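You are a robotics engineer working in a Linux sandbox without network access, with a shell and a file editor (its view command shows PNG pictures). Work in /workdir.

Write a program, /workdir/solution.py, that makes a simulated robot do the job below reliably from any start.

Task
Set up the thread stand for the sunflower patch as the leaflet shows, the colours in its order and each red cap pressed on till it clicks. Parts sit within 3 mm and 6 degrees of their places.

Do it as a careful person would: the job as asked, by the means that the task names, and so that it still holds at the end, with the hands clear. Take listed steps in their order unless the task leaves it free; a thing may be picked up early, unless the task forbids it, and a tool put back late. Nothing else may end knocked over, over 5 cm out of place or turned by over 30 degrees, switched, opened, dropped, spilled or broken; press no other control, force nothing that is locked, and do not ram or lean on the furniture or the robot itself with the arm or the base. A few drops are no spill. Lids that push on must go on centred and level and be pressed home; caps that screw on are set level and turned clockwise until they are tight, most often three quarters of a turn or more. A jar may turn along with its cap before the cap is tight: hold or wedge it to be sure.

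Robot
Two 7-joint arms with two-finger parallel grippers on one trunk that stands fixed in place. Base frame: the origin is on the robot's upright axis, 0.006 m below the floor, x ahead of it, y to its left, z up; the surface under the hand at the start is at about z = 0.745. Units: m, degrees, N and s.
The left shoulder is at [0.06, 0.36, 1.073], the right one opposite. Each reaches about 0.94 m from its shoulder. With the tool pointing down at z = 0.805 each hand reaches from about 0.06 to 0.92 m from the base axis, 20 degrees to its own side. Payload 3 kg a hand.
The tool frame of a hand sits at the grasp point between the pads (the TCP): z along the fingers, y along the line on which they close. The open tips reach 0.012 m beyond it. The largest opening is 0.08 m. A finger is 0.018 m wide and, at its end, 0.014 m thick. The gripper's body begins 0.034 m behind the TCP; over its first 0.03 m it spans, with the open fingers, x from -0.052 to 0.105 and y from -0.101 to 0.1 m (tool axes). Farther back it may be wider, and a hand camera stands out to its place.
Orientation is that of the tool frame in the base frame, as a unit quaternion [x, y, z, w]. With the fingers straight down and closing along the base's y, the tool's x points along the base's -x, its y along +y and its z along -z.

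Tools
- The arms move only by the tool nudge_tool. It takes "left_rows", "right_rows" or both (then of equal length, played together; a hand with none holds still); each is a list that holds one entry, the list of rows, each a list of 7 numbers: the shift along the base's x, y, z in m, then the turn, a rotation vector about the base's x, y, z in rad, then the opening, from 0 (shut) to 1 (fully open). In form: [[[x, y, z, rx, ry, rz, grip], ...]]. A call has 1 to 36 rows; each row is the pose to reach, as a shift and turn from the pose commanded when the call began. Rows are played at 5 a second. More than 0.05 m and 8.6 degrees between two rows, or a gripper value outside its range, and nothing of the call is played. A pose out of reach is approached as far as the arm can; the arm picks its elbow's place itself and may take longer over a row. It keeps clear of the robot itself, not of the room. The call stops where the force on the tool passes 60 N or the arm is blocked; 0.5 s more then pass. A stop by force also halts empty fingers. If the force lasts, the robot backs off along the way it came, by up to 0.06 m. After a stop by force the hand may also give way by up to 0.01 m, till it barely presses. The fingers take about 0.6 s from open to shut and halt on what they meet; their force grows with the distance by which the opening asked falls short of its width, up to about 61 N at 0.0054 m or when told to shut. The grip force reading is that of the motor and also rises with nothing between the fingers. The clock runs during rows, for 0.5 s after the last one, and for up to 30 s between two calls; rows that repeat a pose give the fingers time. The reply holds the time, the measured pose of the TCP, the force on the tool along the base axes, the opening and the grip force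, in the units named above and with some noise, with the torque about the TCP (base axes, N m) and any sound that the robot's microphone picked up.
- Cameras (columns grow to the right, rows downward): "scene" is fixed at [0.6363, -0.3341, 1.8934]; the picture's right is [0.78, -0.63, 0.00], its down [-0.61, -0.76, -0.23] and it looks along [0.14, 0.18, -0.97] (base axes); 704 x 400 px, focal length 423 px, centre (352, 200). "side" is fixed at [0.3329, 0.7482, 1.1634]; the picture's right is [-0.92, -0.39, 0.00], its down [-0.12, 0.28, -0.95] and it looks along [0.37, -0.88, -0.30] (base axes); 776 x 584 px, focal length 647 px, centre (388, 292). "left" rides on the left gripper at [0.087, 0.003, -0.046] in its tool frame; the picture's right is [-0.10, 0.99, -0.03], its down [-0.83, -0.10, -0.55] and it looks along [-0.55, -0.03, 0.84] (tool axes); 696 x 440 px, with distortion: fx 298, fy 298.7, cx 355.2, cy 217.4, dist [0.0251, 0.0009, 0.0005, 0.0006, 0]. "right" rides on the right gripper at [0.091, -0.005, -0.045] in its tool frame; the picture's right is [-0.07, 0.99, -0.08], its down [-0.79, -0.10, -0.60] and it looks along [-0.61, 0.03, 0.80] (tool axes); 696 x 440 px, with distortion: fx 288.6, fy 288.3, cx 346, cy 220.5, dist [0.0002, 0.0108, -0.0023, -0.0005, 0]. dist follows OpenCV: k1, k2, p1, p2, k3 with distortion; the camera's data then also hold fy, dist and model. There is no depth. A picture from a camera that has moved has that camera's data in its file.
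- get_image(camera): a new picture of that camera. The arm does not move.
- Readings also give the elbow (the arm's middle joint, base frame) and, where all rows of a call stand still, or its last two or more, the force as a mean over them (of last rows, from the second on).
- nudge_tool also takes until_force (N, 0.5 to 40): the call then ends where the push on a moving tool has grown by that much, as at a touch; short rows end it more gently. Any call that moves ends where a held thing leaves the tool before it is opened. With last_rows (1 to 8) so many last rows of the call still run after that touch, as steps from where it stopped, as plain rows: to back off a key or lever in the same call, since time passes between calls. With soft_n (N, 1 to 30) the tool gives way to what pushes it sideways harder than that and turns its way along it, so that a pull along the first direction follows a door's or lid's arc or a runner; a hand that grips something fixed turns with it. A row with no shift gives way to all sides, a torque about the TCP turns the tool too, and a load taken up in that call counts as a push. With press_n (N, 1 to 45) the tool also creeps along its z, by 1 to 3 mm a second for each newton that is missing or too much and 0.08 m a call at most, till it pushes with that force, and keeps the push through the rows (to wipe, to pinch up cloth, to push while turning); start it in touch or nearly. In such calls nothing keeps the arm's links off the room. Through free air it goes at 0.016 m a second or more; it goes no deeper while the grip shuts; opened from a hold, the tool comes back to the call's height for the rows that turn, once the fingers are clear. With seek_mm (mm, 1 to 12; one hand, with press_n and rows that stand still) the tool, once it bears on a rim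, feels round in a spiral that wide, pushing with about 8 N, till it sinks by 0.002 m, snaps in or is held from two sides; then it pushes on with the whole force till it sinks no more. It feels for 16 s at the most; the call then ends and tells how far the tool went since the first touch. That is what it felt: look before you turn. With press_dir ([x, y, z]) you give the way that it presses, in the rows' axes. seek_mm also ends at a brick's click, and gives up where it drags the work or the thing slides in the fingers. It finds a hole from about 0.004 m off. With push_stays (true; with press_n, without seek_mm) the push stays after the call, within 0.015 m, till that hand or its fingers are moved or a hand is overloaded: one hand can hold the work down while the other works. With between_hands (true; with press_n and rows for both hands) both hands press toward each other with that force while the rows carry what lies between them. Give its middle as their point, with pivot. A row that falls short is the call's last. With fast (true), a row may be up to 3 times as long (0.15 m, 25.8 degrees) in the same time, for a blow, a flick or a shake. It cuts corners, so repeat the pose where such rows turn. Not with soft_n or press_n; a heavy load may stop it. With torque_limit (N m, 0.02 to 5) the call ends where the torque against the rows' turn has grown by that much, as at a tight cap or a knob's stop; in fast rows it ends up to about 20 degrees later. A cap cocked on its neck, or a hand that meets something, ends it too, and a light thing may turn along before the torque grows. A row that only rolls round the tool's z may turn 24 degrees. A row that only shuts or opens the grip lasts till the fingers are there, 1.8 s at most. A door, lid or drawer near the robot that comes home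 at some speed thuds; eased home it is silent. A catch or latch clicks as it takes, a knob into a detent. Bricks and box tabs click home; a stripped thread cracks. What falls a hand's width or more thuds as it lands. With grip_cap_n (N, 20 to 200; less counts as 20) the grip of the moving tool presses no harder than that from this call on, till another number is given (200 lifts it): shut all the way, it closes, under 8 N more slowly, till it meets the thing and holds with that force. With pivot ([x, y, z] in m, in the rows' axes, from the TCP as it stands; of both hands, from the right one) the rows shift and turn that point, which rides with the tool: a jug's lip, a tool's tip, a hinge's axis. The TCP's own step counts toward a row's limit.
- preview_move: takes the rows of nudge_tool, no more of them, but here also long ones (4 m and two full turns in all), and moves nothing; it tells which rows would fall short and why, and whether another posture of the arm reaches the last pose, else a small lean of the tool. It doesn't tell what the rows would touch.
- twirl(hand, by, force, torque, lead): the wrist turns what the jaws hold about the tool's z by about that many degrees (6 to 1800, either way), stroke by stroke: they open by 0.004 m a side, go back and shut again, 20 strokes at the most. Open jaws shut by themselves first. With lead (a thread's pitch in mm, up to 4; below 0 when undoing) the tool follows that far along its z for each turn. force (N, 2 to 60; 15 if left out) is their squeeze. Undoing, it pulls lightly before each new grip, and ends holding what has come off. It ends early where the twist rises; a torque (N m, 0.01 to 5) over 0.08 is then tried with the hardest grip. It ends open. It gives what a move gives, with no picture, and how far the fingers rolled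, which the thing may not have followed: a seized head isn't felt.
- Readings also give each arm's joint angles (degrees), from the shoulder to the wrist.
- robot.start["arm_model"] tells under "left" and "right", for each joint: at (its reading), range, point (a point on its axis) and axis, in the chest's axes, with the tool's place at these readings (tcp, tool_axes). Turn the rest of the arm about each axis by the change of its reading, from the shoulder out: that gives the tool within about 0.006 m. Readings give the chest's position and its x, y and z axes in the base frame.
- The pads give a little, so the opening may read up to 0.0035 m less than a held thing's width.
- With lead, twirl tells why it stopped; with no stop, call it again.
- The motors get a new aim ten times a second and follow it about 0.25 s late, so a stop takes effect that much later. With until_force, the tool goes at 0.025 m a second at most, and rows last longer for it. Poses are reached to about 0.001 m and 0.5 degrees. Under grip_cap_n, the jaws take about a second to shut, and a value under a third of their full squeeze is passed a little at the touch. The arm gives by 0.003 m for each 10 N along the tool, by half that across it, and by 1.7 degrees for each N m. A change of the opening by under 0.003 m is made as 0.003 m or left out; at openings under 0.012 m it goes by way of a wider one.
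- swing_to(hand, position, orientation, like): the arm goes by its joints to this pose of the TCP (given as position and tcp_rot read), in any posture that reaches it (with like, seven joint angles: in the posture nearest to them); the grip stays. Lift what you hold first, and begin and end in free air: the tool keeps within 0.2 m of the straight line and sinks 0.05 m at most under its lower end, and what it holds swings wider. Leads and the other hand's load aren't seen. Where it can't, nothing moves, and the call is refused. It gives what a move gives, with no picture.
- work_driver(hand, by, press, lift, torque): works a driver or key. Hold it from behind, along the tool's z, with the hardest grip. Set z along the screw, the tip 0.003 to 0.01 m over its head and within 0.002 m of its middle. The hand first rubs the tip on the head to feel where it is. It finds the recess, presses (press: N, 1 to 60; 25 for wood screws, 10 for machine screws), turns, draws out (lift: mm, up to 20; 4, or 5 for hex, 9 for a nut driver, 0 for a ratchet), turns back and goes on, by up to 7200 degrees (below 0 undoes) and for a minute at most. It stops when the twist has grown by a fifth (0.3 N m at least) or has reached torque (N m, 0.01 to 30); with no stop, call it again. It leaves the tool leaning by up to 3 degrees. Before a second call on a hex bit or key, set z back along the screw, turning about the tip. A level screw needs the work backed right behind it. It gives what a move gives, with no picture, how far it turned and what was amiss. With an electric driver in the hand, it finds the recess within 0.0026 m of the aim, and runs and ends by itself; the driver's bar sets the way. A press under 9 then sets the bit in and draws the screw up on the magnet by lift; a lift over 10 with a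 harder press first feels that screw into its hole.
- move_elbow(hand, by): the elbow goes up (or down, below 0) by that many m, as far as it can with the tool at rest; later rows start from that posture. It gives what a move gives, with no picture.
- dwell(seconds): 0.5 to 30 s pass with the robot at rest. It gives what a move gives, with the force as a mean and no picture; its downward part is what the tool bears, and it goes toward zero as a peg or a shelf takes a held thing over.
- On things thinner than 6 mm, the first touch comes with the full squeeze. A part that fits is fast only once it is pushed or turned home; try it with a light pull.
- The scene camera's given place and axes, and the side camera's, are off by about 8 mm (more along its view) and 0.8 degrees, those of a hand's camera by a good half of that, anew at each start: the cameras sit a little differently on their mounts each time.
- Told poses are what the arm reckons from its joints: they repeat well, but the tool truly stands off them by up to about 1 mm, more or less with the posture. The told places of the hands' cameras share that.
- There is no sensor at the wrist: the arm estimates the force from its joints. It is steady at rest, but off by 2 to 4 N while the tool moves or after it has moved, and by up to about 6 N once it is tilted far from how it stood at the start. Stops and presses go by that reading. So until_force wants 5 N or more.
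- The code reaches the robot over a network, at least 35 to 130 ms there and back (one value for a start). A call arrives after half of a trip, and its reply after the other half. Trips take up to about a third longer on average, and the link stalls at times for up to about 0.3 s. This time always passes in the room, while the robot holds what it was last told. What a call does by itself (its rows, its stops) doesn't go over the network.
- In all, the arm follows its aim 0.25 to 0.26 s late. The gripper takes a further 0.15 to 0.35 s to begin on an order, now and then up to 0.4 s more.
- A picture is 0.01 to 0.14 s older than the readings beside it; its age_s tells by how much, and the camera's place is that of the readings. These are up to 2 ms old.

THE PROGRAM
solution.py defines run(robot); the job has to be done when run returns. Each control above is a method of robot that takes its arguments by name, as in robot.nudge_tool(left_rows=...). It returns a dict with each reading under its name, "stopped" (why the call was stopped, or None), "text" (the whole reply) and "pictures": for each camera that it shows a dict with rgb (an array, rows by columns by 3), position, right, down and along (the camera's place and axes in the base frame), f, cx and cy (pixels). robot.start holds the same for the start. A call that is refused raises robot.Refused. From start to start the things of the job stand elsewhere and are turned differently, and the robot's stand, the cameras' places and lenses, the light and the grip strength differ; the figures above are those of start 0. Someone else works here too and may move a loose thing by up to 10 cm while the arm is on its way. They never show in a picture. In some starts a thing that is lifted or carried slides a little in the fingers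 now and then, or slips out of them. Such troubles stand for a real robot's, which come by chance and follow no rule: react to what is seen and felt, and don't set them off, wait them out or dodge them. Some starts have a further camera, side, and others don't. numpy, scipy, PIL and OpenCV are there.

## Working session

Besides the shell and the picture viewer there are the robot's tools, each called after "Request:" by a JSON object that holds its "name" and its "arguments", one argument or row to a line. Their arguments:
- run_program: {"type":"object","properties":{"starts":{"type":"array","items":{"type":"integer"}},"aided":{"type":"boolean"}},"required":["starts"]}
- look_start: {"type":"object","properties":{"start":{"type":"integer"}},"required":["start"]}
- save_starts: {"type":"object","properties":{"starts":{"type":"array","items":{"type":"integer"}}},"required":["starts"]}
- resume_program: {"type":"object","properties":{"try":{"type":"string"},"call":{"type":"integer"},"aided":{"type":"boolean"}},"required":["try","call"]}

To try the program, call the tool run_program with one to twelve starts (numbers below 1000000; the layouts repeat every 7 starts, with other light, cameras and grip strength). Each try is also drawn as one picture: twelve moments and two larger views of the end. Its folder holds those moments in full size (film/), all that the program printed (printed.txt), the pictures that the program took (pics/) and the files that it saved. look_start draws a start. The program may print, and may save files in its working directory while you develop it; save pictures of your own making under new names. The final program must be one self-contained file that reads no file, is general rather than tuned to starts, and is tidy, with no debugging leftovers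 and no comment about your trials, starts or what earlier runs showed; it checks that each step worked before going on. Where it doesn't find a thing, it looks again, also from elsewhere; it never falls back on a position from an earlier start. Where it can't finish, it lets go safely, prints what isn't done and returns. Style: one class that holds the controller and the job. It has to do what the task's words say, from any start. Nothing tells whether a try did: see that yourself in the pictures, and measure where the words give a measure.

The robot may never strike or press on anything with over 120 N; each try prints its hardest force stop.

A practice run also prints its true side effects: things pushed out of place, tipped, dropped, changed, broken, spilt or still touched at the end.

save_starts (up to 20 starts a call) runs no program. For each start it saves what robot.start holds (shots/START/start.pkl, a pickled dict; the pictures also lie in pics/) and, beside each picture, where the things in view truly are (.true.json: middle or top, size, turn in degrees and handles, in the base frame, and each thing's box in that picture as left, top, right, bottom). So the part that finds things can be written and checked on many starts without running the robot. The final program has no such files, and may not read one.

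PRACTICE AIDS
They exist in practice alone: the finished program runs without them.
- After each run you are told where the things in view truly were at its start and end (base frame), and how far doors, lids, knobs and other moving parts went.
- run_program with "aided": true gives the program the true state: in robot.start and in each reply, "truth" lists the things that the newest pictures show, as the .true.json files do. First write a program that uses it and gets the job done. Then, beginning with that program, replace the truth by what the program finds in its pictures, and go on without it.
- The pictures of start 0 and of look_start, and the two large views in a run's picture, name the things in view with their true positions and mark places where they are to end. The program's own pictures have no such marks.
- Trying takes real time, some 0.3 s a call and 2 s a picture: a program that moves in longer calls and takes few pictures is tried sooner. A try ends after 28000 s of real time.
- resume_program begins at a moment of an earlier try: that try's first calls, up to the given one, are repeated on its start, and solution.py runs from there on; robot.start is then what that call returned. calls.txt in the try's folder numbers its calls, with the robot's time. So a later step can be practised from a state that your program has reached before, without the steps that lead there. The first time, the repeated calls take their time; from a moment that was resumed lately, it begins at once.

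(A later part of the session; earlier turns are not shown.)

```bash
cd /workdir && ls && wc -l src/*.py dev/*.py && cat build.sh && cat src/10_head.py src/20_geometry.py
```

```text
build.sh
dev
final.py
pics
runs
shots
solution.py
src
start0
v
    46 src/10_head.py
   214 src/20_geometry.py
   150 src/30_vision.py
   229 src/35_detect.py
   195 src/40_arm.py
   232 src/50_job.py
   294 src/60_handle.py
    14 src/90_run.py
    13 dev/bar1.py
    19 dev/bar2.py
    26 dev/base0.py
    36 dev/base1.py
    21 dev/col1.py
    15 dev/col2.py
    28 dev/dims.py
    45 dev/dims2.py
    39 dev/dims3.py
    56 dev/dims4.py
    11 dev/held.py
    28 dev/kin.py
    32 dev/leaf.py
    19 dev/leaf2.py
    34 dev/lib.py
    12 dev/mont.py
    12 dev/prof.py
    42 dev/tail.py
    34 dev/world.py
     7 dev/zoom.py
  1903 total
#!/bin/bash
cd /workdir; cat src/*.py > final.py; cat final.py dev/tail.py $@ > solution.py; python3 -c "import ast;ast.parse(open('solution.py').read())"
"""Sets up the thread stand as its leaflet shows: seats, reels, caps, masts, guide bar.

Parts are measured by fitting their outlines in the pictures of the hand cameras, whose mounts are
calibrated first. The hands lean, with the camera on the upper side, so that they reach farther and
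see the held part and its place together from above. Lengths are in m, angles in degrees.
"""
import itertools
from types import SimpleNamespace

import cv2
import numpy as np
from scipy.optimize import linear_sum_assignment
from scipy.spatial.transform import Rotation

MM = 0.001
UP = np.array([0.0, 0.0, 1.0])
SIDE = {"left": 1, "right": -1}
FULL_OPENING = 0.08
PICK_GAP, RELEASE_GAP = 5 * MM, 3 * MM
HOVER = 0.06

# Proportions of the kit in mm. Its true size is measured and scales them all.
KIT = SimpleNamespace(
    plate_x=129.8, plate_y=55.8, plate_h=18.0, plate_round=3.2,
    pitch=60.0, spindle_y=-22.0, spindle_r=3.9, spindle_h=101.0, tip_r=2.5, tip_h=2.5,
    socket_x=92.0, socket_y=36.0, socket_r=11.0, socket_h=40.0, socket_bore=6.2,
    seat_r=22.0, seat_h=11.0, seat_round=1.7, seat_bore=5.2,
    reel_r=19.85, reel_h=62.0, flange_h=3.0, thread_r=17.0, reel_bore=4.5,
    cap_r=13.7, cap_h=13.0, cap_round=2.0, cap_bore=4.2,
    mast_r=5.8, mast_h=156.0, pin_r=4.0, pin_h=16.0, pin_tip=5.0,
    bar_x=110.0, bar_y=9.0, bar_h=13.0, bar_bore=4.1, eye_r=1.7, eye_pitch=40.0,
    block_x=59.8, block_y=29.3, block_h=28.0, block_hole=30.0, block_floor=8.0,
    leaflet_w=435.0, leaflet_h=311.0, leaflet_slope=60.0)

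# What marks the inside of an outline, as weights of red, green and blue; ANY takes any contrast.
LIGHT, DARK, RED, WOOD, ANY = range(5)
TONES = np.array([[0.33, 0.34, 0.33], [-0.33, -0.34, -0.33], [1, -0.7, -0.3], [1, 0, -1], [0, 0, 0]])

# Thread colours: hue, and chroma as a share of white.
THREADS = {"blue": (-138, 0.15), "green": (118, 0.10), "yellow": (42, 0.33), "brown": (22, 0.10),
           "pink": (-20, 0.19), "purple": (-86, 0.11)}
# The leftmost reel's place in the leaflet's drawings (shares of width and height), and the step to the next.
DRAWN_REELS = {"step 3": (0.554, 0.680), "finished": (0.553, 0.202)}
DRAWN_STEP = np.array([0.0433, -0.0085])


# ---------------------------------------------------------------- shapes

def unit(v):
    return v / np.maximum(np.linalg.norm(v, axis=-1, keepdims=True), 1e-12)


def flat(v):
    return np.asarray(v) * [1, 1, 0]


def span(a, b):
    """Distance on the ground plan."""
    return np.linalg.norm((np.asarray(a) - b)[..., :2], axis=-1)


def wrap(angle, period=360):
    return (angle + period / 2) % period - period / 2


def bearing(v):
    return np.degrees(np.arctan2(v[..., 1], v[..., 0]))


def turn(rotvec):
    return Rotation.from_rotvec(rotvec).as_matrix()


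def yawed(angle):
    return turn(np.radians(angle) * UP)


def lean(thing):
    return np.degrees(np.arccos(np.clip(thing.R[2, 2], -1, 1)))


def rod(r, z0, z1, tone=None, x=0.0, y=0.0, fillet=0.0, weight=1.0):
    return SimpleNamespace(round=True, mid=np.array([x, y, (z0 + z1) / 2]) * MM, tone=tone, weight=weight,
                           half=np.array([r, r, (z1 - z0) / 2]) * MM, fillet=fillet * MM)


def box(hx, hy, z0, z1, tone=None, x=0.0, y=0.0, fillet=0.0, weight=1.0):
    solid = rod(hx, z0, z1, tone, x, y, fillet, weight)
    solid.round, solid.half[1] = False, hy * MM
    return solid


def hole(r, z, x=0.0, y=0.0, weight=1.0):
    return rod(r, z, z, DARK, x, y, weight=weight)


def kit_shapes(k):
    """The solids of each kind of thing, about the middle of its underside."""
    stand = [box(k.plate_x, k.plate_y, 0, k.plate_h, LIGHT, fillet=k.plate_round, weight=0.6)]
    for x in (np.arange(4) - 1.5) * k.pitch:
        stand.append(rod(k.spindle_r, k.plate_h, k.spindle_h - k.tip_h, ANY, x, k.spindle_y))
        stand.append(rod(k.tip_r, k.spindle_h - k.tip_h, k.spindle_h, None, x, k.spindle_y))
    for x in (-k.socket_x, k.socket_x):
        stand.append(rod(k.socket_r, k.plate_h, k.socket_h, None, x, k.socket_y))
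        stand.append(hole(k.socket_bore, k.socket_h, x, k.socket_y))
    bar = [box(k.bar_x, k.bar_y, 0, k.bar_h, ANY, weight=0.1)]
    bar += [hole(k.bar_bore, k.bar_h, x) for x in (-k.socket_x, k.socket_x)]
    bar += [hole(k.eye_r, k.bar_h, x, weight=0.6) for x in (np.arange(4) - 1.5) * k.eye_pitch]
    return {
        "stand": stand,
        "bar": bar,
        "seat": [rod(k.seat_r, 0, k.seat_h, DARK, fillet=k.seat_round), hole(k.seat_bore, k.seat_h, weight=0.3)],
        "cap": [rod(k.cap_r, 0, k.cap_h, RED, fillet=k.cap_round)],
        "reel": [rod(k.reel_r, k.reel_h - k.flange_h, k.reel_h, LIGHT), hole(k.reel_bore, k.reel_h, weight=0.3),
                 rod(k.thread_r, k.flange_h, k.reel_h - k.flange_h), rod(k.reel_r, 0, k.flange_h, LIGHT, weight=0.5)],
        "mast": [rod(k.mast_r, 0, k.mast_h - k.pin_h, ANY), rod(k.pin_r, k.mast_h - k.pin_h, k.mast_h - k.pin_tip, ANY),
                 rod(k.tip_r, k.mast_h - k.pin_tip, k.mast_h)],
        "block": [box(k.block_x, k.block_y, 0, k.block_h, WOOD)],
        "leaflet": [box(k.leaflet_w / 2, k.leaflet_h / 2, -1, 0, LIGHT, y=k.leaflet_h / 2)],
    }


SHAPES = kit_shapes(KIT)


def make(kind, p, R=None, size=1.0, **more):
    return SimpleNamespace(kind=kind, shape=SHAPES[kind], p=np.array(p, float),
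                           R=np.eye(3) if R is None else np.array(R), size=size, **more)


def altered(original, **changes):
    return SimpleNamespace(**{**vars(original), **changes})


def spot(thing, x=0.0, y=0.0, z=0.0):
    """A point of a thing, given in the kit's mm, in the base frame."""
    return thing.p + thing.R @ np.array([x, y, z]) * MM * thing.size


def places_on(carrier, kind):
    """The places for a kind of part on the stand or the block, from left to right.

    'at' is the part's underside when it is home, 'depth' its way there from the first touch.
    """
    k = KIT
    spindles = [((i - 1.5) * k.pitch, k.spindle_y) for i in range(4)]
    plan, home, entry = {
        ("stand", "seat"): (spindles, k.plate_h, k.spindle_h),
        ("stand", "reel"): (spindles, k.plate_h + k.seat_h, k.spindle_h),
        ("stand", "cap"): (spindles, k.plate_h + k.seat_h + k.reel_h, k.spindle_h),
        ("stand", "mast"): ([(-k.socket_x, k.socket_y), (k.socket_x, k.socket_y)], k.plate_h, k.socket_h),
        ("stand", "bar"): ([(0, k.socket_y)], k.plate_h + k.mast_h - k.pin_h, k.plate_h + k.mast_h),
        ("block", "mast"): ([(-k.block_hole, 0), (k.block_hole, 0)], k.block_floor, k.block_h),
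    }[carrier.kind, kind]
    return [SimpleNamespace(carrier=carrier, at=(x, y, home), depth=(entry - home) * MM * carrier.size) for x, y in plan]


def finger_shape(opening):
    """Both fingers in the tool frame."""
    y = opening / 2 / MM
    return [solid for s in (1, -1) for solid in (
        box(9, 7.5, -9, 12, y=s * (y + 7.5)), box(10, 8.5, -22, -9, y=s * (y + 13.5)),
        box(11, 13.5, -44, -22, y=s * (y + 13.5)))]


def pack(things):
    """All solids of some things as arrays: middle, axes, half sizes, roundness."""
    rows = [(t.p + t.R @ s.mid * t.size, t.R, (s.half - 0.4 * s.fillet) * t.size, s.round)
            for t in things for s in t.shape if s.half[2] > 0]
    return [np.array(column) for column in zip(*rows)]


def surface_points(shape):
    """Points spread over a shape's faces."""
    points = []
    for solid in (s for s in shape if s.half[2] > 0):
        spacing = np.clip(np.sort(solid.half)[1] / 6, 5 * MM, 20 * MM)
        ticks = [np.linspace(-1, 1, 2 + int(2 * half / spacing)) for half in solid.half]
        grid = np.array(list(itertools.product(*ticks)))
        grid = grid[abs(grid).max(1) == 1]
        if solid.round:
            grid[:, :2] = unit(grid[:, :2]) * abs(grid[:, :2]).max(1)[:, None]
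        points.append(solid.mid + grid * solid.half)
    return np.vstack(points)


SURFACES = {kind: surface_points(shape) for kind, shape in SHAPES.items()}


def surface(*things):
    return np.vstack([np.zeros((0, 3))] + [t.p + SURFACES[t.kind] @ t.R.T * t.size for t in things])


def hidden(eye, points, things, grow):
    """Which points lie behind or inside the things, each grown by a margin."""
    if not things or not len(points):
        return np.zeros(len(points), bool)
    mid, axes, half, is_round = pack(things)
    half = (half + grow)[:, None]
    start = np.einsum("sj,sjk->sk", eye - mid, axes)[:, None]
    ray = (points - eye) @ axes + 1e-12
    lo, hi = (-half - start) / ray, (half - start) / ray
    enter, leave = np.minimum(lo, hi).max(2), np.maximum(lo, hi).min(2)
    a, b = (ray[..., :2] ** 2).sum(2), (ray * start)[..., :2].sum(2)
    reach = b * b - a * ((start[..., :2] ** 2).sum(2) - half[..., 0] ** 2)
    root = np.sign(reach) * np.sqrt(abs(reach))
    enter = np.where(is_round[:, None], np.maximum(enter, (-b - root) / a), enter)
    leave = np.where(is_round[:, None], np.minimum(leave, (-b + root) / a), leave)
    return (np.maximum(enter, 0) < np.minimum(leave, 1)).any(0)


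def solid_outline(solid, eye):
    """Points, tangents and outward directions of a solid's outline, seen from a point in its thing's frame."""
    eye = eye - solid.mid
    half = solid.half - solid.fillet
    if solid.round:
        angle = np.linspace(0, 2 * np.pi, int(np.clip(solid.half[0] / MM * 4, 12, 56)), endpoint=False)
        wall = np.stack([np.cos(angle), np.sin(angle), 0 * angle], 1)
        rim = wall * half
    else:
        wall, rim = [], []
        for axis, sign in itertools.product((0, 1), (1, -1)):
            count = int(np.clip(solid.half[1 - axis] / MM / 2.5, 6, 40))
            for t in np.linspace(-1, 1, count + 2)[1:-1]:
                wall.append(sign * np.eye(3)[axis])
                rim.append((wall[-1] + t * np.eye(3)[1 - axis]) * half)
        wall, rim = np.array(wall), np.array(rim)
    if solid.half[2] == 0:
        shown = np.full(len(rim), unit(eye)[2] > 0.3)
        return rim[shown] + solid.mid, np.cross(UP, wall)[shown], wall[shown]
    pieces = []
    facing = ((eye - rim) * wall).sum(1) > 0
    for sign in (1, -1):
        shown = facing != (sign * eye[2] > half[2])
        pieces.append((rim[shown] + sign * half * UP, np.cross(UP, wall)[shown], wall[shown] + sign * UP))
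    away = np.hypot(eye[0], eye[1])
    if solid.round and away > half[0] and half[2] > 4 * MM:
        heights = np.linspace(-half[2], half[2], int(np.clip(solid.half[2] / MM / 1.5, 3, 30)) + 2)[1:-1, None]
        for sign in (1, -1):
            angle = np.arctan2(eye[1], eye[0]) + sign * np.arccos(half[0] / away)
            out = np.array([np.cos(angle), np.sin(angle), 0])
            pieces.append((out * half + heights * UP, 0 * heights + UP, 0 * heights + out))
    points, tangent, outward = (np.vstack(column) for column in zip(*pieces))
    normal = unit(np.cross(tangent, eye - points))
    normal *= np.sign((normal * outward).sum(1))[:, None]
    return points + solid.mid + solid.fillet * normal, tangent, normal


def outline(thing, eye):
    """Points, tangents, outward directions, tones and weights of a thing's outline in the base frame."""
    local_eye = (eye - thing.p) @ thing.R / thing.size
    pieces = []
    for solid in thing.shape:
        if solid.tone is not None:
            points, tangent, outward = solid_outline(solid, local_eye)
            pieces.append((thing.p + points @ thing.R.T * thing.size, tangent @ thing.R.T, outward @ thing.R.T,
                           np.full(len(points), solid.tone), np.full(len(points), solid.weight)))
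    return [np.concatenate(column) for column in zip(*pieces)]
```

```bash
cd /workdir && cat src/40_arm.py src/50_job.py
```

```text
# ---------------------------------------------------------------- arm geometry
# A pose is x, y, z of the TCP, then heading (where the camera stands and the fingers lean to),
# pitch (the fingers' lean from the vertical) and roll (about the heading).

FINGERS_DOWN = np.diag([1.0, -1.0, -1.0])
WRIST = 0.207
HAND_BODY = [box(24, 102, -60, -34), box(32, 102, -104, -60), box(16, 28, -100, -42, x=-36),
             box(19, 22, -76, -32, x=92), box(30, 8, -104, -62, x=56), box(62, 62, -270, -104)]


def attitude(poses):
    poses = np.asarray(poses, float)
    angles = np.stack([poses[..., 3], poses[..., 5], -poses[..., 4]], -1)
    return Rotation.from_euler("ZXY", angles, degrees=True).as_matrix() @ FINGERS_DOWN


def pose_of(p, R, near_heading=0):
    heading, roll, pitch = Rotation.from_matrix(R @ FINGERS_DOWN).as_euler("ZXY", degrees=True).T
    return np.concatenate([p, np.stack([near_heading + wrap(heading - near_heading), -pitch, roll], -1)], -1)


def shifted(poses, by):
    by = np.asarray(by, float)
    return poses + np.concatenate([by, 0 * by], -1)


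def make_arm(start, hand):
    model, chest = start["arm_model"][hand], np.array(start["chest position"])
    p, R = np.array(start[hand + "_position"]), Rotation.from_quat(start[hand + "_tcp_rot"]).as_matrix()
    camera = make_shot(start["pictures"][hand])
    limits = np.radians(np.array(model["range"]) + [5, -5])
    limits[3, 0] = np.radians(34)  # the elbow stays a little bent
    return SimpleNamespace(
        hand=hand, side=SIDE[hand], at=np.radians(model["at"]), limits=limits, axes=unit(np.array(model["axis"])),
        points=model["point"] + chest, tcp=model["tcp"] + chest,
        tool=Rotation.from_matrix(np.transpose(model["tool_axes"])).as_matrix(),
        camera_p=(camera.eye - p) @ R, camera_R=R.T @ camera.axes,
        aim=pose_of(p, R, 180 * SIDE[hand]), free_moves=4, opening=FULL_OPENING, held=None)


def forward(arm, joints):
    """TCPs, tool axes, and the joints' points and axes for a batch of joint angles."""
    R, t = np.tile(np.eye(3), (len(joints), 1, 1)), np.zeros((len(joints), 3))
    points, axes = [], []
    for point, axis, angle in zip(arm.points, arm.axes, (joints - arm.at).T[..., None, None]):
        points.append(R @ point + t)
        axes.append(R @ axis)
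        cross = np.cross(np.eye(3), axis)
        R = R @ (np.eye(3) + np.sin(angle) * cross + (1 - np.cos(angle)) * (cross @ cross))
        t = points[-1] - R @ point
    return R @ arm.tcp + t, R @ arm.tool, np.stack(points, 1), np.stack(axes, 1)


def wound(arm, poses):
    """The poses with their headings counted the way round that the wrist can turn."""
    poses = np.array(poses, float)
    middle = bearing(poses[..., :3] - arm.points[0]) + 130 * arm.side
    poses[..., 3] = middle + wrap(poses[..., 3] - middle)
    return poses


def strain(arm, poses):
    """How near each pose takes the arm to its limits, from 0 to about 1; infinite if out of reach."""
    result = np.full(len(poses), np.inf)
    near = np.linalg.norm(poses[:, :3] - WRIST * attitude(poses)[:, :, 2] - arm.points[0], axis=1) < 0.81
    if not near.any():
        return result
    p, R = poses[near, :3], attitude(poses[near])
    outward = bearing(p - arm.points[0])
    low, high = arm.limits.T
    joints = np.tile(np.radians([0, 35, 0, 100, 0, 40, 0]), (len(p), 1))
    joints[:, 0] = np.radians(-arm.side * outward)
    twist = arm.side * (poses[near, 3] - outward) - 180
    joints[:, 6] = np.clip(np.radians(twist), low[6], high[6])
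    for _ in range(50):
        tcp, tool, points, axes = forward(arm, joints)
        miss = np.hstack([p - tcp, 0.15 * np.cross(tool, R, axis=1).sum(2)])
        jacobian = np.concatenate([np.cross(axes, tcp[:, None] - points), 0.3 * axes], 2)
        for _ in range(2):
            damped = jacobian.transpose(0, 2, 1) @ jacobian + 1e-4 * np.eye(6)
            step = (jacobian @ np.linalg.solve(damped, miss[..., None]))[..., 0]
            jacobian = jacobian * ~((joints <= low) & (step < 0) | (joints >= high) & (step > 0))[..., None]
        joints = np.clip(joints + step / np.maximum(1, abs(step).max(1) / 0.2)[:, None], low, high)
    room = np.minimum(np.degrees(np.minimum(joints - low, high - joints).min(1)), twist + 215)
    reached = (np.linalg.norm(miss, axis=1) < 0.5 * MM) & ((tool * R).sum((1, 2)) > 2.9)
    result[near] = np.where(reached, np.maximum(1 - room / 25, 0) ** 2, np.inf)
    return result


def clearance(arm, poses, opening, obstacles, load=()):
    """For each pose, how far hand, wrist, forearm and load stay from the obstacle points (0.05 at most).

    The fingers are known better than the rest and count 4 mm more room than they have.
    """
    fingers = finger_shape(opening)
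    solids = fingers + HAND_BODY + list(load)
    mid, half = (np.array([getattr(s, name) for s in solids])[:, None] for name in ("mid", "half"))
    credit = 4 * MM * (np.arange(len(solids)) < len(fingers))[:, None]
    low, high = (mid - half).min(0) - 0.05, (mid + half).max(0) + 0.05
    result = np.full(len(poses), 0.05)
    for i, (p, R) in enumerate(zip(poses[:, :3], attitude(poses))):
        local = (obstacles - p) @ R
        local = local[((local > low) & (local < high)).all(1)]
        gaps = np.linalg.norm(np.maximum(abs(local - mid) - half, 0), axis=2) + credit
        back = unit(flat(arm.points[0] - p))
        wrist = p - WRIST * R[:, 2] + 0.088 * unit(back - (back @ R[:, 2]) * R[:, 2])
        tall = obstacles[obstacles[:, 2] > wrist[2] - 0.11] - wrist
        forearm = unit(back + 0.3 * UP)
        beside = tall - np.clip(tall @ forearm, 0, 0.35)[:, None] * forearm
        beside = np.hypot(np.maximum(span(beside, 0) - 0.07, 0), beside[:, 2]) - 0.06
        result[i] = min(gaps.min(initial=0.05), beside.min(initial=0.05))
    return result


def fingertip_drop(pitch):
    """How far the fingers' lowest corner lies under the TCP."""
    return 12 * MM * np.cos(np.radians(pitch)) + 9 * MM * abs(np.sin(np.radians(pitch)))


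def line(a, b, stride):
    """Poses from a (left out) to b, at most a stride and 7.5 degrees apart."""
    count = int(max(1, np.ceil(np.linalg.norm(b[:3] - a[:3]) / stride), np.ceil(np.linalg.norm(b[3:] - a[3:]) / 7.5)))
    return list(np.linspace(a, b, count + 1)[1:])


def arc(arm, a, b, stride, bulge):
    """Like a line, but it is the wrist that goes straight, or bulges toward the shoulder."""
    def wrist(poses):
        return -WRIST * flat(attitude(poses)[..., 2])

    for count in itertools.count(len(line(a, b, stride))):
        t = np.linspace(0, 1, count + 1)[:, None]
        poses = a + t * (b - a)
        poses = shifted(poses, (1 - t) * wrist(a) + t * wrist(b) - wrist(poses)
                        + bulge * np.sin(np.pi * t) * unit(flat(arm.points[0] - poses[:, :3])))
        if np.linalg.norm(np.diff(poses[:, :3], axis=0), axis=1).max() <= stride + 1e-6:
            return list(poses[1:])


# ---------------------------------------------------------------- holding things

def thickness(thing):
    """A thing's width between the fingers."""
    return 2 * MM * thing.size * {"seat": KIT.seat_r, "reel": KIT.reel_r, "cap": KIT.cap_r, "mast": KIT.mast_r,
                                  "bar": KIT.bar_y}[thing.kind]


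def hold_of(thing, p, R):
    """How a thing sits in the frame of a tool."""
    return SimpleNamespace(thing=thing, p=(thing.p - p) @ R, R=R.T @ thing.R)


def carried(hold, p, R):
    """The held thing as it stands in the room when the tool is at that place."""
    return altered(hold.thing, p=p + R @ hold.p, R=R @ hold.R)


def holds(thing):
    """The ways to hold a thing, each with its cost. The fingers close level."""
    upright = altered(thing, p=np.zeros(3), R=np.eye(3))
    offsets, pitches = [0], (35, 28, 20, 10, 0)
    if thing.kind == "bar":
        offsets, pitches = (0, -25, 25, -50, 50), (30, 20, 10, 0, -10)
    for offset, pitch in itertools.product(offsets, pitches):
        height = {"reel": (KIT.reel_h - 18) * MM * thing.size,
                  "mast": (KIT.mast_h - 28) * MM * thing.size}.get(thing.kind, fingertip_drop(pitch) + 2 * MM)
        hold = hold_of(upright, np.array([offset * MM, 0, height]), attitude([0, 0, 0, 0, pitch, 0]))
        yield altered(hold, thing=thing), abs(pitch - 30) / 40 + abs(offset) / 60


def hand_poses(arm, hold, p, R):
    """All poses in which a hold has its thing at that place; turning it about its axis changes nothing."""
    spins = np.radians(np.arange(0, 360, 180 if hold.thing.kind == "bar" else 10))
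    tool = R @ turn(spins[:, None] * UP) @ hold.R.T
    return wound(arm, pose_of(p - tool @ hold.p, tool))


def nearest_pose(hold, p, R, pose):
    """The pose that has the held thing at that place with the least turn from a given pose."""
    change = R.T @ attitude(pose) @ hold.R
    spin = np.degrees(np.arctan2(change[1, 0] - change[0, 1], change[0, 0] + change[1, 1]))
    tool = R @ yawed(180 * round(spin / 180) if hold.thing.kind == "bar" else spin) @ hold.R.T
    return pose_of(p - tool @ hold.p, tool, pose[3])


def load_boxes(hold):
    """Boxes in the tool frame that cover a held thing."""
    if hold is None:
        return []
    points = surface(carried(hold, np.zeros(3), np.eye(3)))
    points = points[np.argsort(points @ hold.R[:, 0 if hold.thing.kind == "bar" else 2])]
    return [SimpleNamespace(mid=(part.min(0) + part.max(0)) / 2, half=np.ptp(part, axis=0) / 2)
            for part in np.array_split(points, 8)]


class ThreadStandJob:
    """The controller of both arms, and the job that they do."""

    def __init__(self, robot):
        self.robot = robot
        self.readings = dict(robot.start)
        self.arms = [make_arm(robot.start, hand) for hand in SIDE]
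        self.mount_errors = {hand: np.zeros(6) for hand in SIDE}
        self.calibrated = False
        self.table, self.size = 0.745, 1.0
        self.things = []
        self.stand = None
        self.working = None
        self.work_area = None
        self.mounted = []

    def note(self, *words):
        pass

    # ------------------------------------------------------------ moving

    def measured(self, arm):
        R = Rotation.from_quat(self.readings[arm.hand + "_tcp_rot"]).as_matrix()
        return pose_of(self.readings[arm.hand + "_position"], R, arm.aim[3])

    def width(self, arm):
        return self.readings[arm.hand + "_gripper_width"]

    def rows(self, arm, poses):
        poses = np.array(poses)
        turns = Rotation.from_matrix(attitude(poses) @ attitude(arm.aim).T).as_rotvec()
        grip = np.full((len(poses), 1), np.clip(arm.opening / FULL_OPENING, 0, 1))
        return {arm.hand + "_rows": [np.hstack([poses[:, :3] - arm.aim[:3], turns, grip]).tolist()]}

    def play(self, arm, poses, **options):
        """Plays poses as rows; tells whether the hand got to the last one."""
        for first in range(0, len(poses), 36):
            batch = poses[first:first + 36]
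            reply = self.robot.nudge_tool(**self.rows(arm, batch), **options)
            self.readings.update(reply)
            arm.aim = min(batch[::-1], key=lambda pose: np.linalg.norm(pose[:3] - self.measured(arm)[:3])
                          + abs(wrap(pose[3] - self.measured(arm)[3])) * MM)
            miss = self.measured(arm) - batch[-1]
            if reply["stopped"] or "press_n" in options or np.linalg.norm(miss[:3]) > 2.5 * MM:
                arm.aim, arm.free_moves = self.measured(arm), 0
                if reply["stopped"] or "out of reach" in reply["text"]:
                    return False
            else:
                # The hand settles a little off its aim, anew each time: the mean miss tells the true aim.
                arm.free_moves += 1
                arm.aim = batch[-1] + miss / min(arm.free_moves, 6)
        return True

    def glide(self, arm, pose, stride=0.02, **options):
        return self.play(arm, line(arm.aim, pose, stride), **options)

    def set_fingers(self, arm, opening, **options):
        arm.opening = opening
        self.play(arm, [arm.aim] * 2, **options)

    def others(self, *left_out):
        """The things that stand in the room, but for the given ones."""
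        held = [arm.held.thing for arm in self.arms if arm.held]
        return [t for t in self.things if not any(t is other for other in (*left_out, *held))]

    def route(self, arm, start, goal, stride):
        """Poses that go up, across and down, within reach and just high enough to clear everything."""
        obstacles, load = surface(*self.others()), load_boxes(arm.held)
        for z in min(start[2], goal[2]) + np.arange(0, 0.36, 0.012):
            a, b = (shifted(pose, max(z - pose[2], 0) * UP) for pose in (start, goal))
            for bulge in (0, 0.04, 0.08, 0.14, 0):
                across = np.array([a] + arc(arm, a, b, 0.02, bulge))
                if np.isfinite(strain(arm, across[2:-2:2])).all():
                    break
            if clearance(arm, across, arm.opening, obstacles, load).min() > 0.018:
                break
        legs = [line(start, a, stride), arc(arm, a, b, stride, bulge), line(b, goal, stride / 2)]
        return [pose for leg in legs for pose in leg + leg[-1:] * (len(leg) > 1)]

    def travel(self, arm, goal):
        """Takes a hand through free air, once the other one is out of the way."""
        self.working = arm
        for other in self.arms:
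            if other is not arm:
                self.park(other)
        return self.play(arm, self.route(arm, arm.aim, goal, 0.025 if arm.held else 0.045))

    def park(self, arm):
        rest = np.array([0.45, 0.48 * arm.side, self.table + 0.3, 60 * arm.side, 10, 0])
        if not self.calibrated:
            rest[3] = arm.aim[3]
        if span(arm.aim[:3], rest[:3]) > 0.02:
            self.play(arm, self.route(arm, arm.aim, rest, 0.045))

    # ------------------------------------------------------------ looking

    def look(self, arm):
        shot = make_shot(self.robot.get_image(camera=arm.hand)["pictures"][arm.hand], arm.hand)
        shot.told_eye, shot.told_axes = shot.eye, shot.axes
        shot.R = shot.axes @ arm.camera_R.T
        shot.p = shot.eye - shot.R @ arm.camera_p
        shot.fingers = [SimpleNamespace(shape=finger_shape(self.width(arm)), p=shot.p, R=shot.R, size=1)]
        if self.calibrated:
            shot.slack = 1.5 * MM
        remount(shot, self.mount_errors[arm.hand])
        return shot

    def view_pose(self, arm, target, distance, heading, pitch):
        """The pose that has the target a little above the middle of the hand's picture."""
        pose = np.array([0, 0, 0, heading, pitch, 0], float)
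        pose[:3] = target - attitude(pose) @ (arm.camera_p + arm.camera_R @ unit(np.array([0, -0.12, 1])) * distance)
        return pose

    def look_at(self, target, distance, direction=-UP, arms=None):
        """A picture of a point from about that far and along about that direction, or None."""
        obstacles, options = surface(*self.others()), []
        for arm in arms or [arm for arm in self.arms if arm.held] or self.arms:
            views = list(itertools.product(distance * np.array([1, 1.25, 1.6]), range(0, 360, 20), (-15, 0, 15, 25, 35)))
            poses = wound(arm, [self.view_pose(arm, target, *view) for view in views])
            sight = target - poses[:, :3] - attitude(poses) @ arm.camera_p
            cost = (strain(arm, poses) + 4 * np.linalg.norm(sight / distance - unit(direction), axis=1)
                    + abs(poses[:, 3] - arm.aim[3]) / 200 + span(poses[:, :3], arm.aim[:3]))
            options += [(c, arm, pose) for c, pose in zip(cost, poses) if c < np.inf and pose[2] > self.table + 0.06]
        for _, arm, pose in sorted(options, key=lambda option: option[0])[:60]:
            if clearance(arm, pose[None], arm.opening, obstacles, load_boxes(arm.held))[0] > 0.025:
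                self.travel(arm, pose)
                return self.look(arm)
        return None

    def sweep(self, y):
        """Pictures of each half of the table by its own hand, from three sides."""
        shots = []
        for arm in self.arms:
            views = [(0.78, 0, 0.45, 175, 5), (0.62, 0.12, 0.38, 95, 25), (0.74, 0, 0.36, 10, 30)]
            for x, outward, distance, heading, pitch in views if abs(arm.aim[3]) > 90 else views[::-1]:
                target = np.array([x, (y + outward) * arm.side, self.table])
                self.travel(arm, self.view_pose(arm, target, distance, heading * arm.side, pitch))
                shots.append(self.look(arm))
        return shots

    def take_stock(self, shots):
        """Lists what stands on the table; tells whether the whole kit is among it."""
        self.things = []
        complete = True
        for kind, count in (("stand", 1), ("block", 1), ("reel", 4), ("seat", 4), ("cap", 4), ("bar", 1)):
            found = detect(shots, kind, self.table, self.size, self.things)
            self.note("stock", kind, [(t.p[:2].round(3), round(t.support, 2)) for t in found])
            self.things += found if kind == "reel" else found[:count]
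            complete &= len(found) >= count
        self.stand = next(iter(self.all_of("stand")), None)
        return complete

    def all_of(self, kind):
        return [t for t in self.things if t.kind == kind]

    def calibrate(self, shots):
        adjust(shots, self.things, self.mount_errors)
        self.table, self.size = self.stand.p[2], self.stand.size
        self.note("calibrated", self.table, self.size, self.mount_errors)

    def level_things(self):
        for thing in self.things:
            thing.p[2] = self.table

    def survey(self):
        """Finds the kit, and calibrates the hand cameras on it."""
        shots = self.sweep(0.18)
        self.table = table_height(shots, self.table)
        self.note("table", self.table)
        self.size = 0.97
        for y in (0.4, 0.05, None):
            complete = self.take_stock(shots)
            if self.stand:
                self.level_things()
                self.calibrate(shots)
                complete = self.take_stock(shots)
            if complete or y is None:
                break
            shots += self.sweep(y)
        if not complete:
            raise RuntimeError("parts of the kit were not found")
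        self.calibrated = True
        block = self.all_of("block")[0]
        loose = list(self.things)
        self.things += [make("mast", spot(block, x, 0, KIT.block_floor), size=self.size)
                        for x in (-KIT.block_hole, KIT.block_hole)]
        for arm in self.arms[::-1]:
            for sideways in (0.45, -0.15):
                shots.append(self.look_at(self.stand.p + 0.02 * UP, 0.24, [0.2, -sideways * arm.side, -1], [arm]))
        shots = [shot for shot in shots if shot]
        masts, self.things = self.all_of("mast"), loose
        self.level_things()
        self.calibrate(shots)
        self.work_area = cv2.convexHull(np.float32([t.p[:2] for t in self.things]))
        for thing in self.things:
            thing.place = None
        for mast, place in zip(masts, places_on(block, "mast")):
            self.things.append(altered(mast, p=spot(block, *place.at), size=self.size, place=place))
        return shots

    def name_reels(self, shots):
        reels = self.all_of("reel")
        gaps = []
        for reel in reels:
            shares = thread_shares(shots, reel, self.others(reel))
            if shares is None:
                shot = self.look_at(reel.p, 0.25, [0.7, 0, -1])
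                shares = thread_shares([shot] if shot else [], reel, self.others(reel))
            gaps.append(colour_gaps(np.ones(3) if shares is None else shares))
            reel.colour = None
            self.note("reel", reel.p, shares, gaps[-1].round(2))
        for i, j in zip(*linear_sum_assignment(gaps)):
            reels[i].colour = list(THREADS)[j]

    def read_leaflet(self, shots):
        """The colours for spindles 1 to 4, once two pictures more are for them than against."""
        fixed = [make_shot(picture) for name, picture in self.robot.start["pictures"].items() if name not in SIDE]
        readings = [find_leaflet([shot], self.table, self.things) for shot in shots + fixed]
        for sideways in (0, 0.4, -0.4, 0.8, -0.8, None):
            readings = [leaflet for leaflet in readings if leaflet]
            orders = [leaflet.order for leaflet in readings]
            self.note("leaflet", [(t.p.round(3), t.order, round(t.misfit, 2)) for t in readings])
            for leaflet in readings:
                if 2 * orders.count(leaflet.order) >= len(orders) + 2:
                    self.things.append(altered(leaflet, place=None))
                    return leaflet.order
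            if sideways is not None:
                target = spot(readings[0], 30, 110) if readings else np.array([1.05, sideways / 2, self.table + 0.1])
                shot = self.look_at(target, 0.5, [1, sideways, -0.8])
                readings.append(shot and find_leaflet([shot], self.table, self.things, readings[:1]))
        raise RuntimeError("the leaflet could not be read")
```

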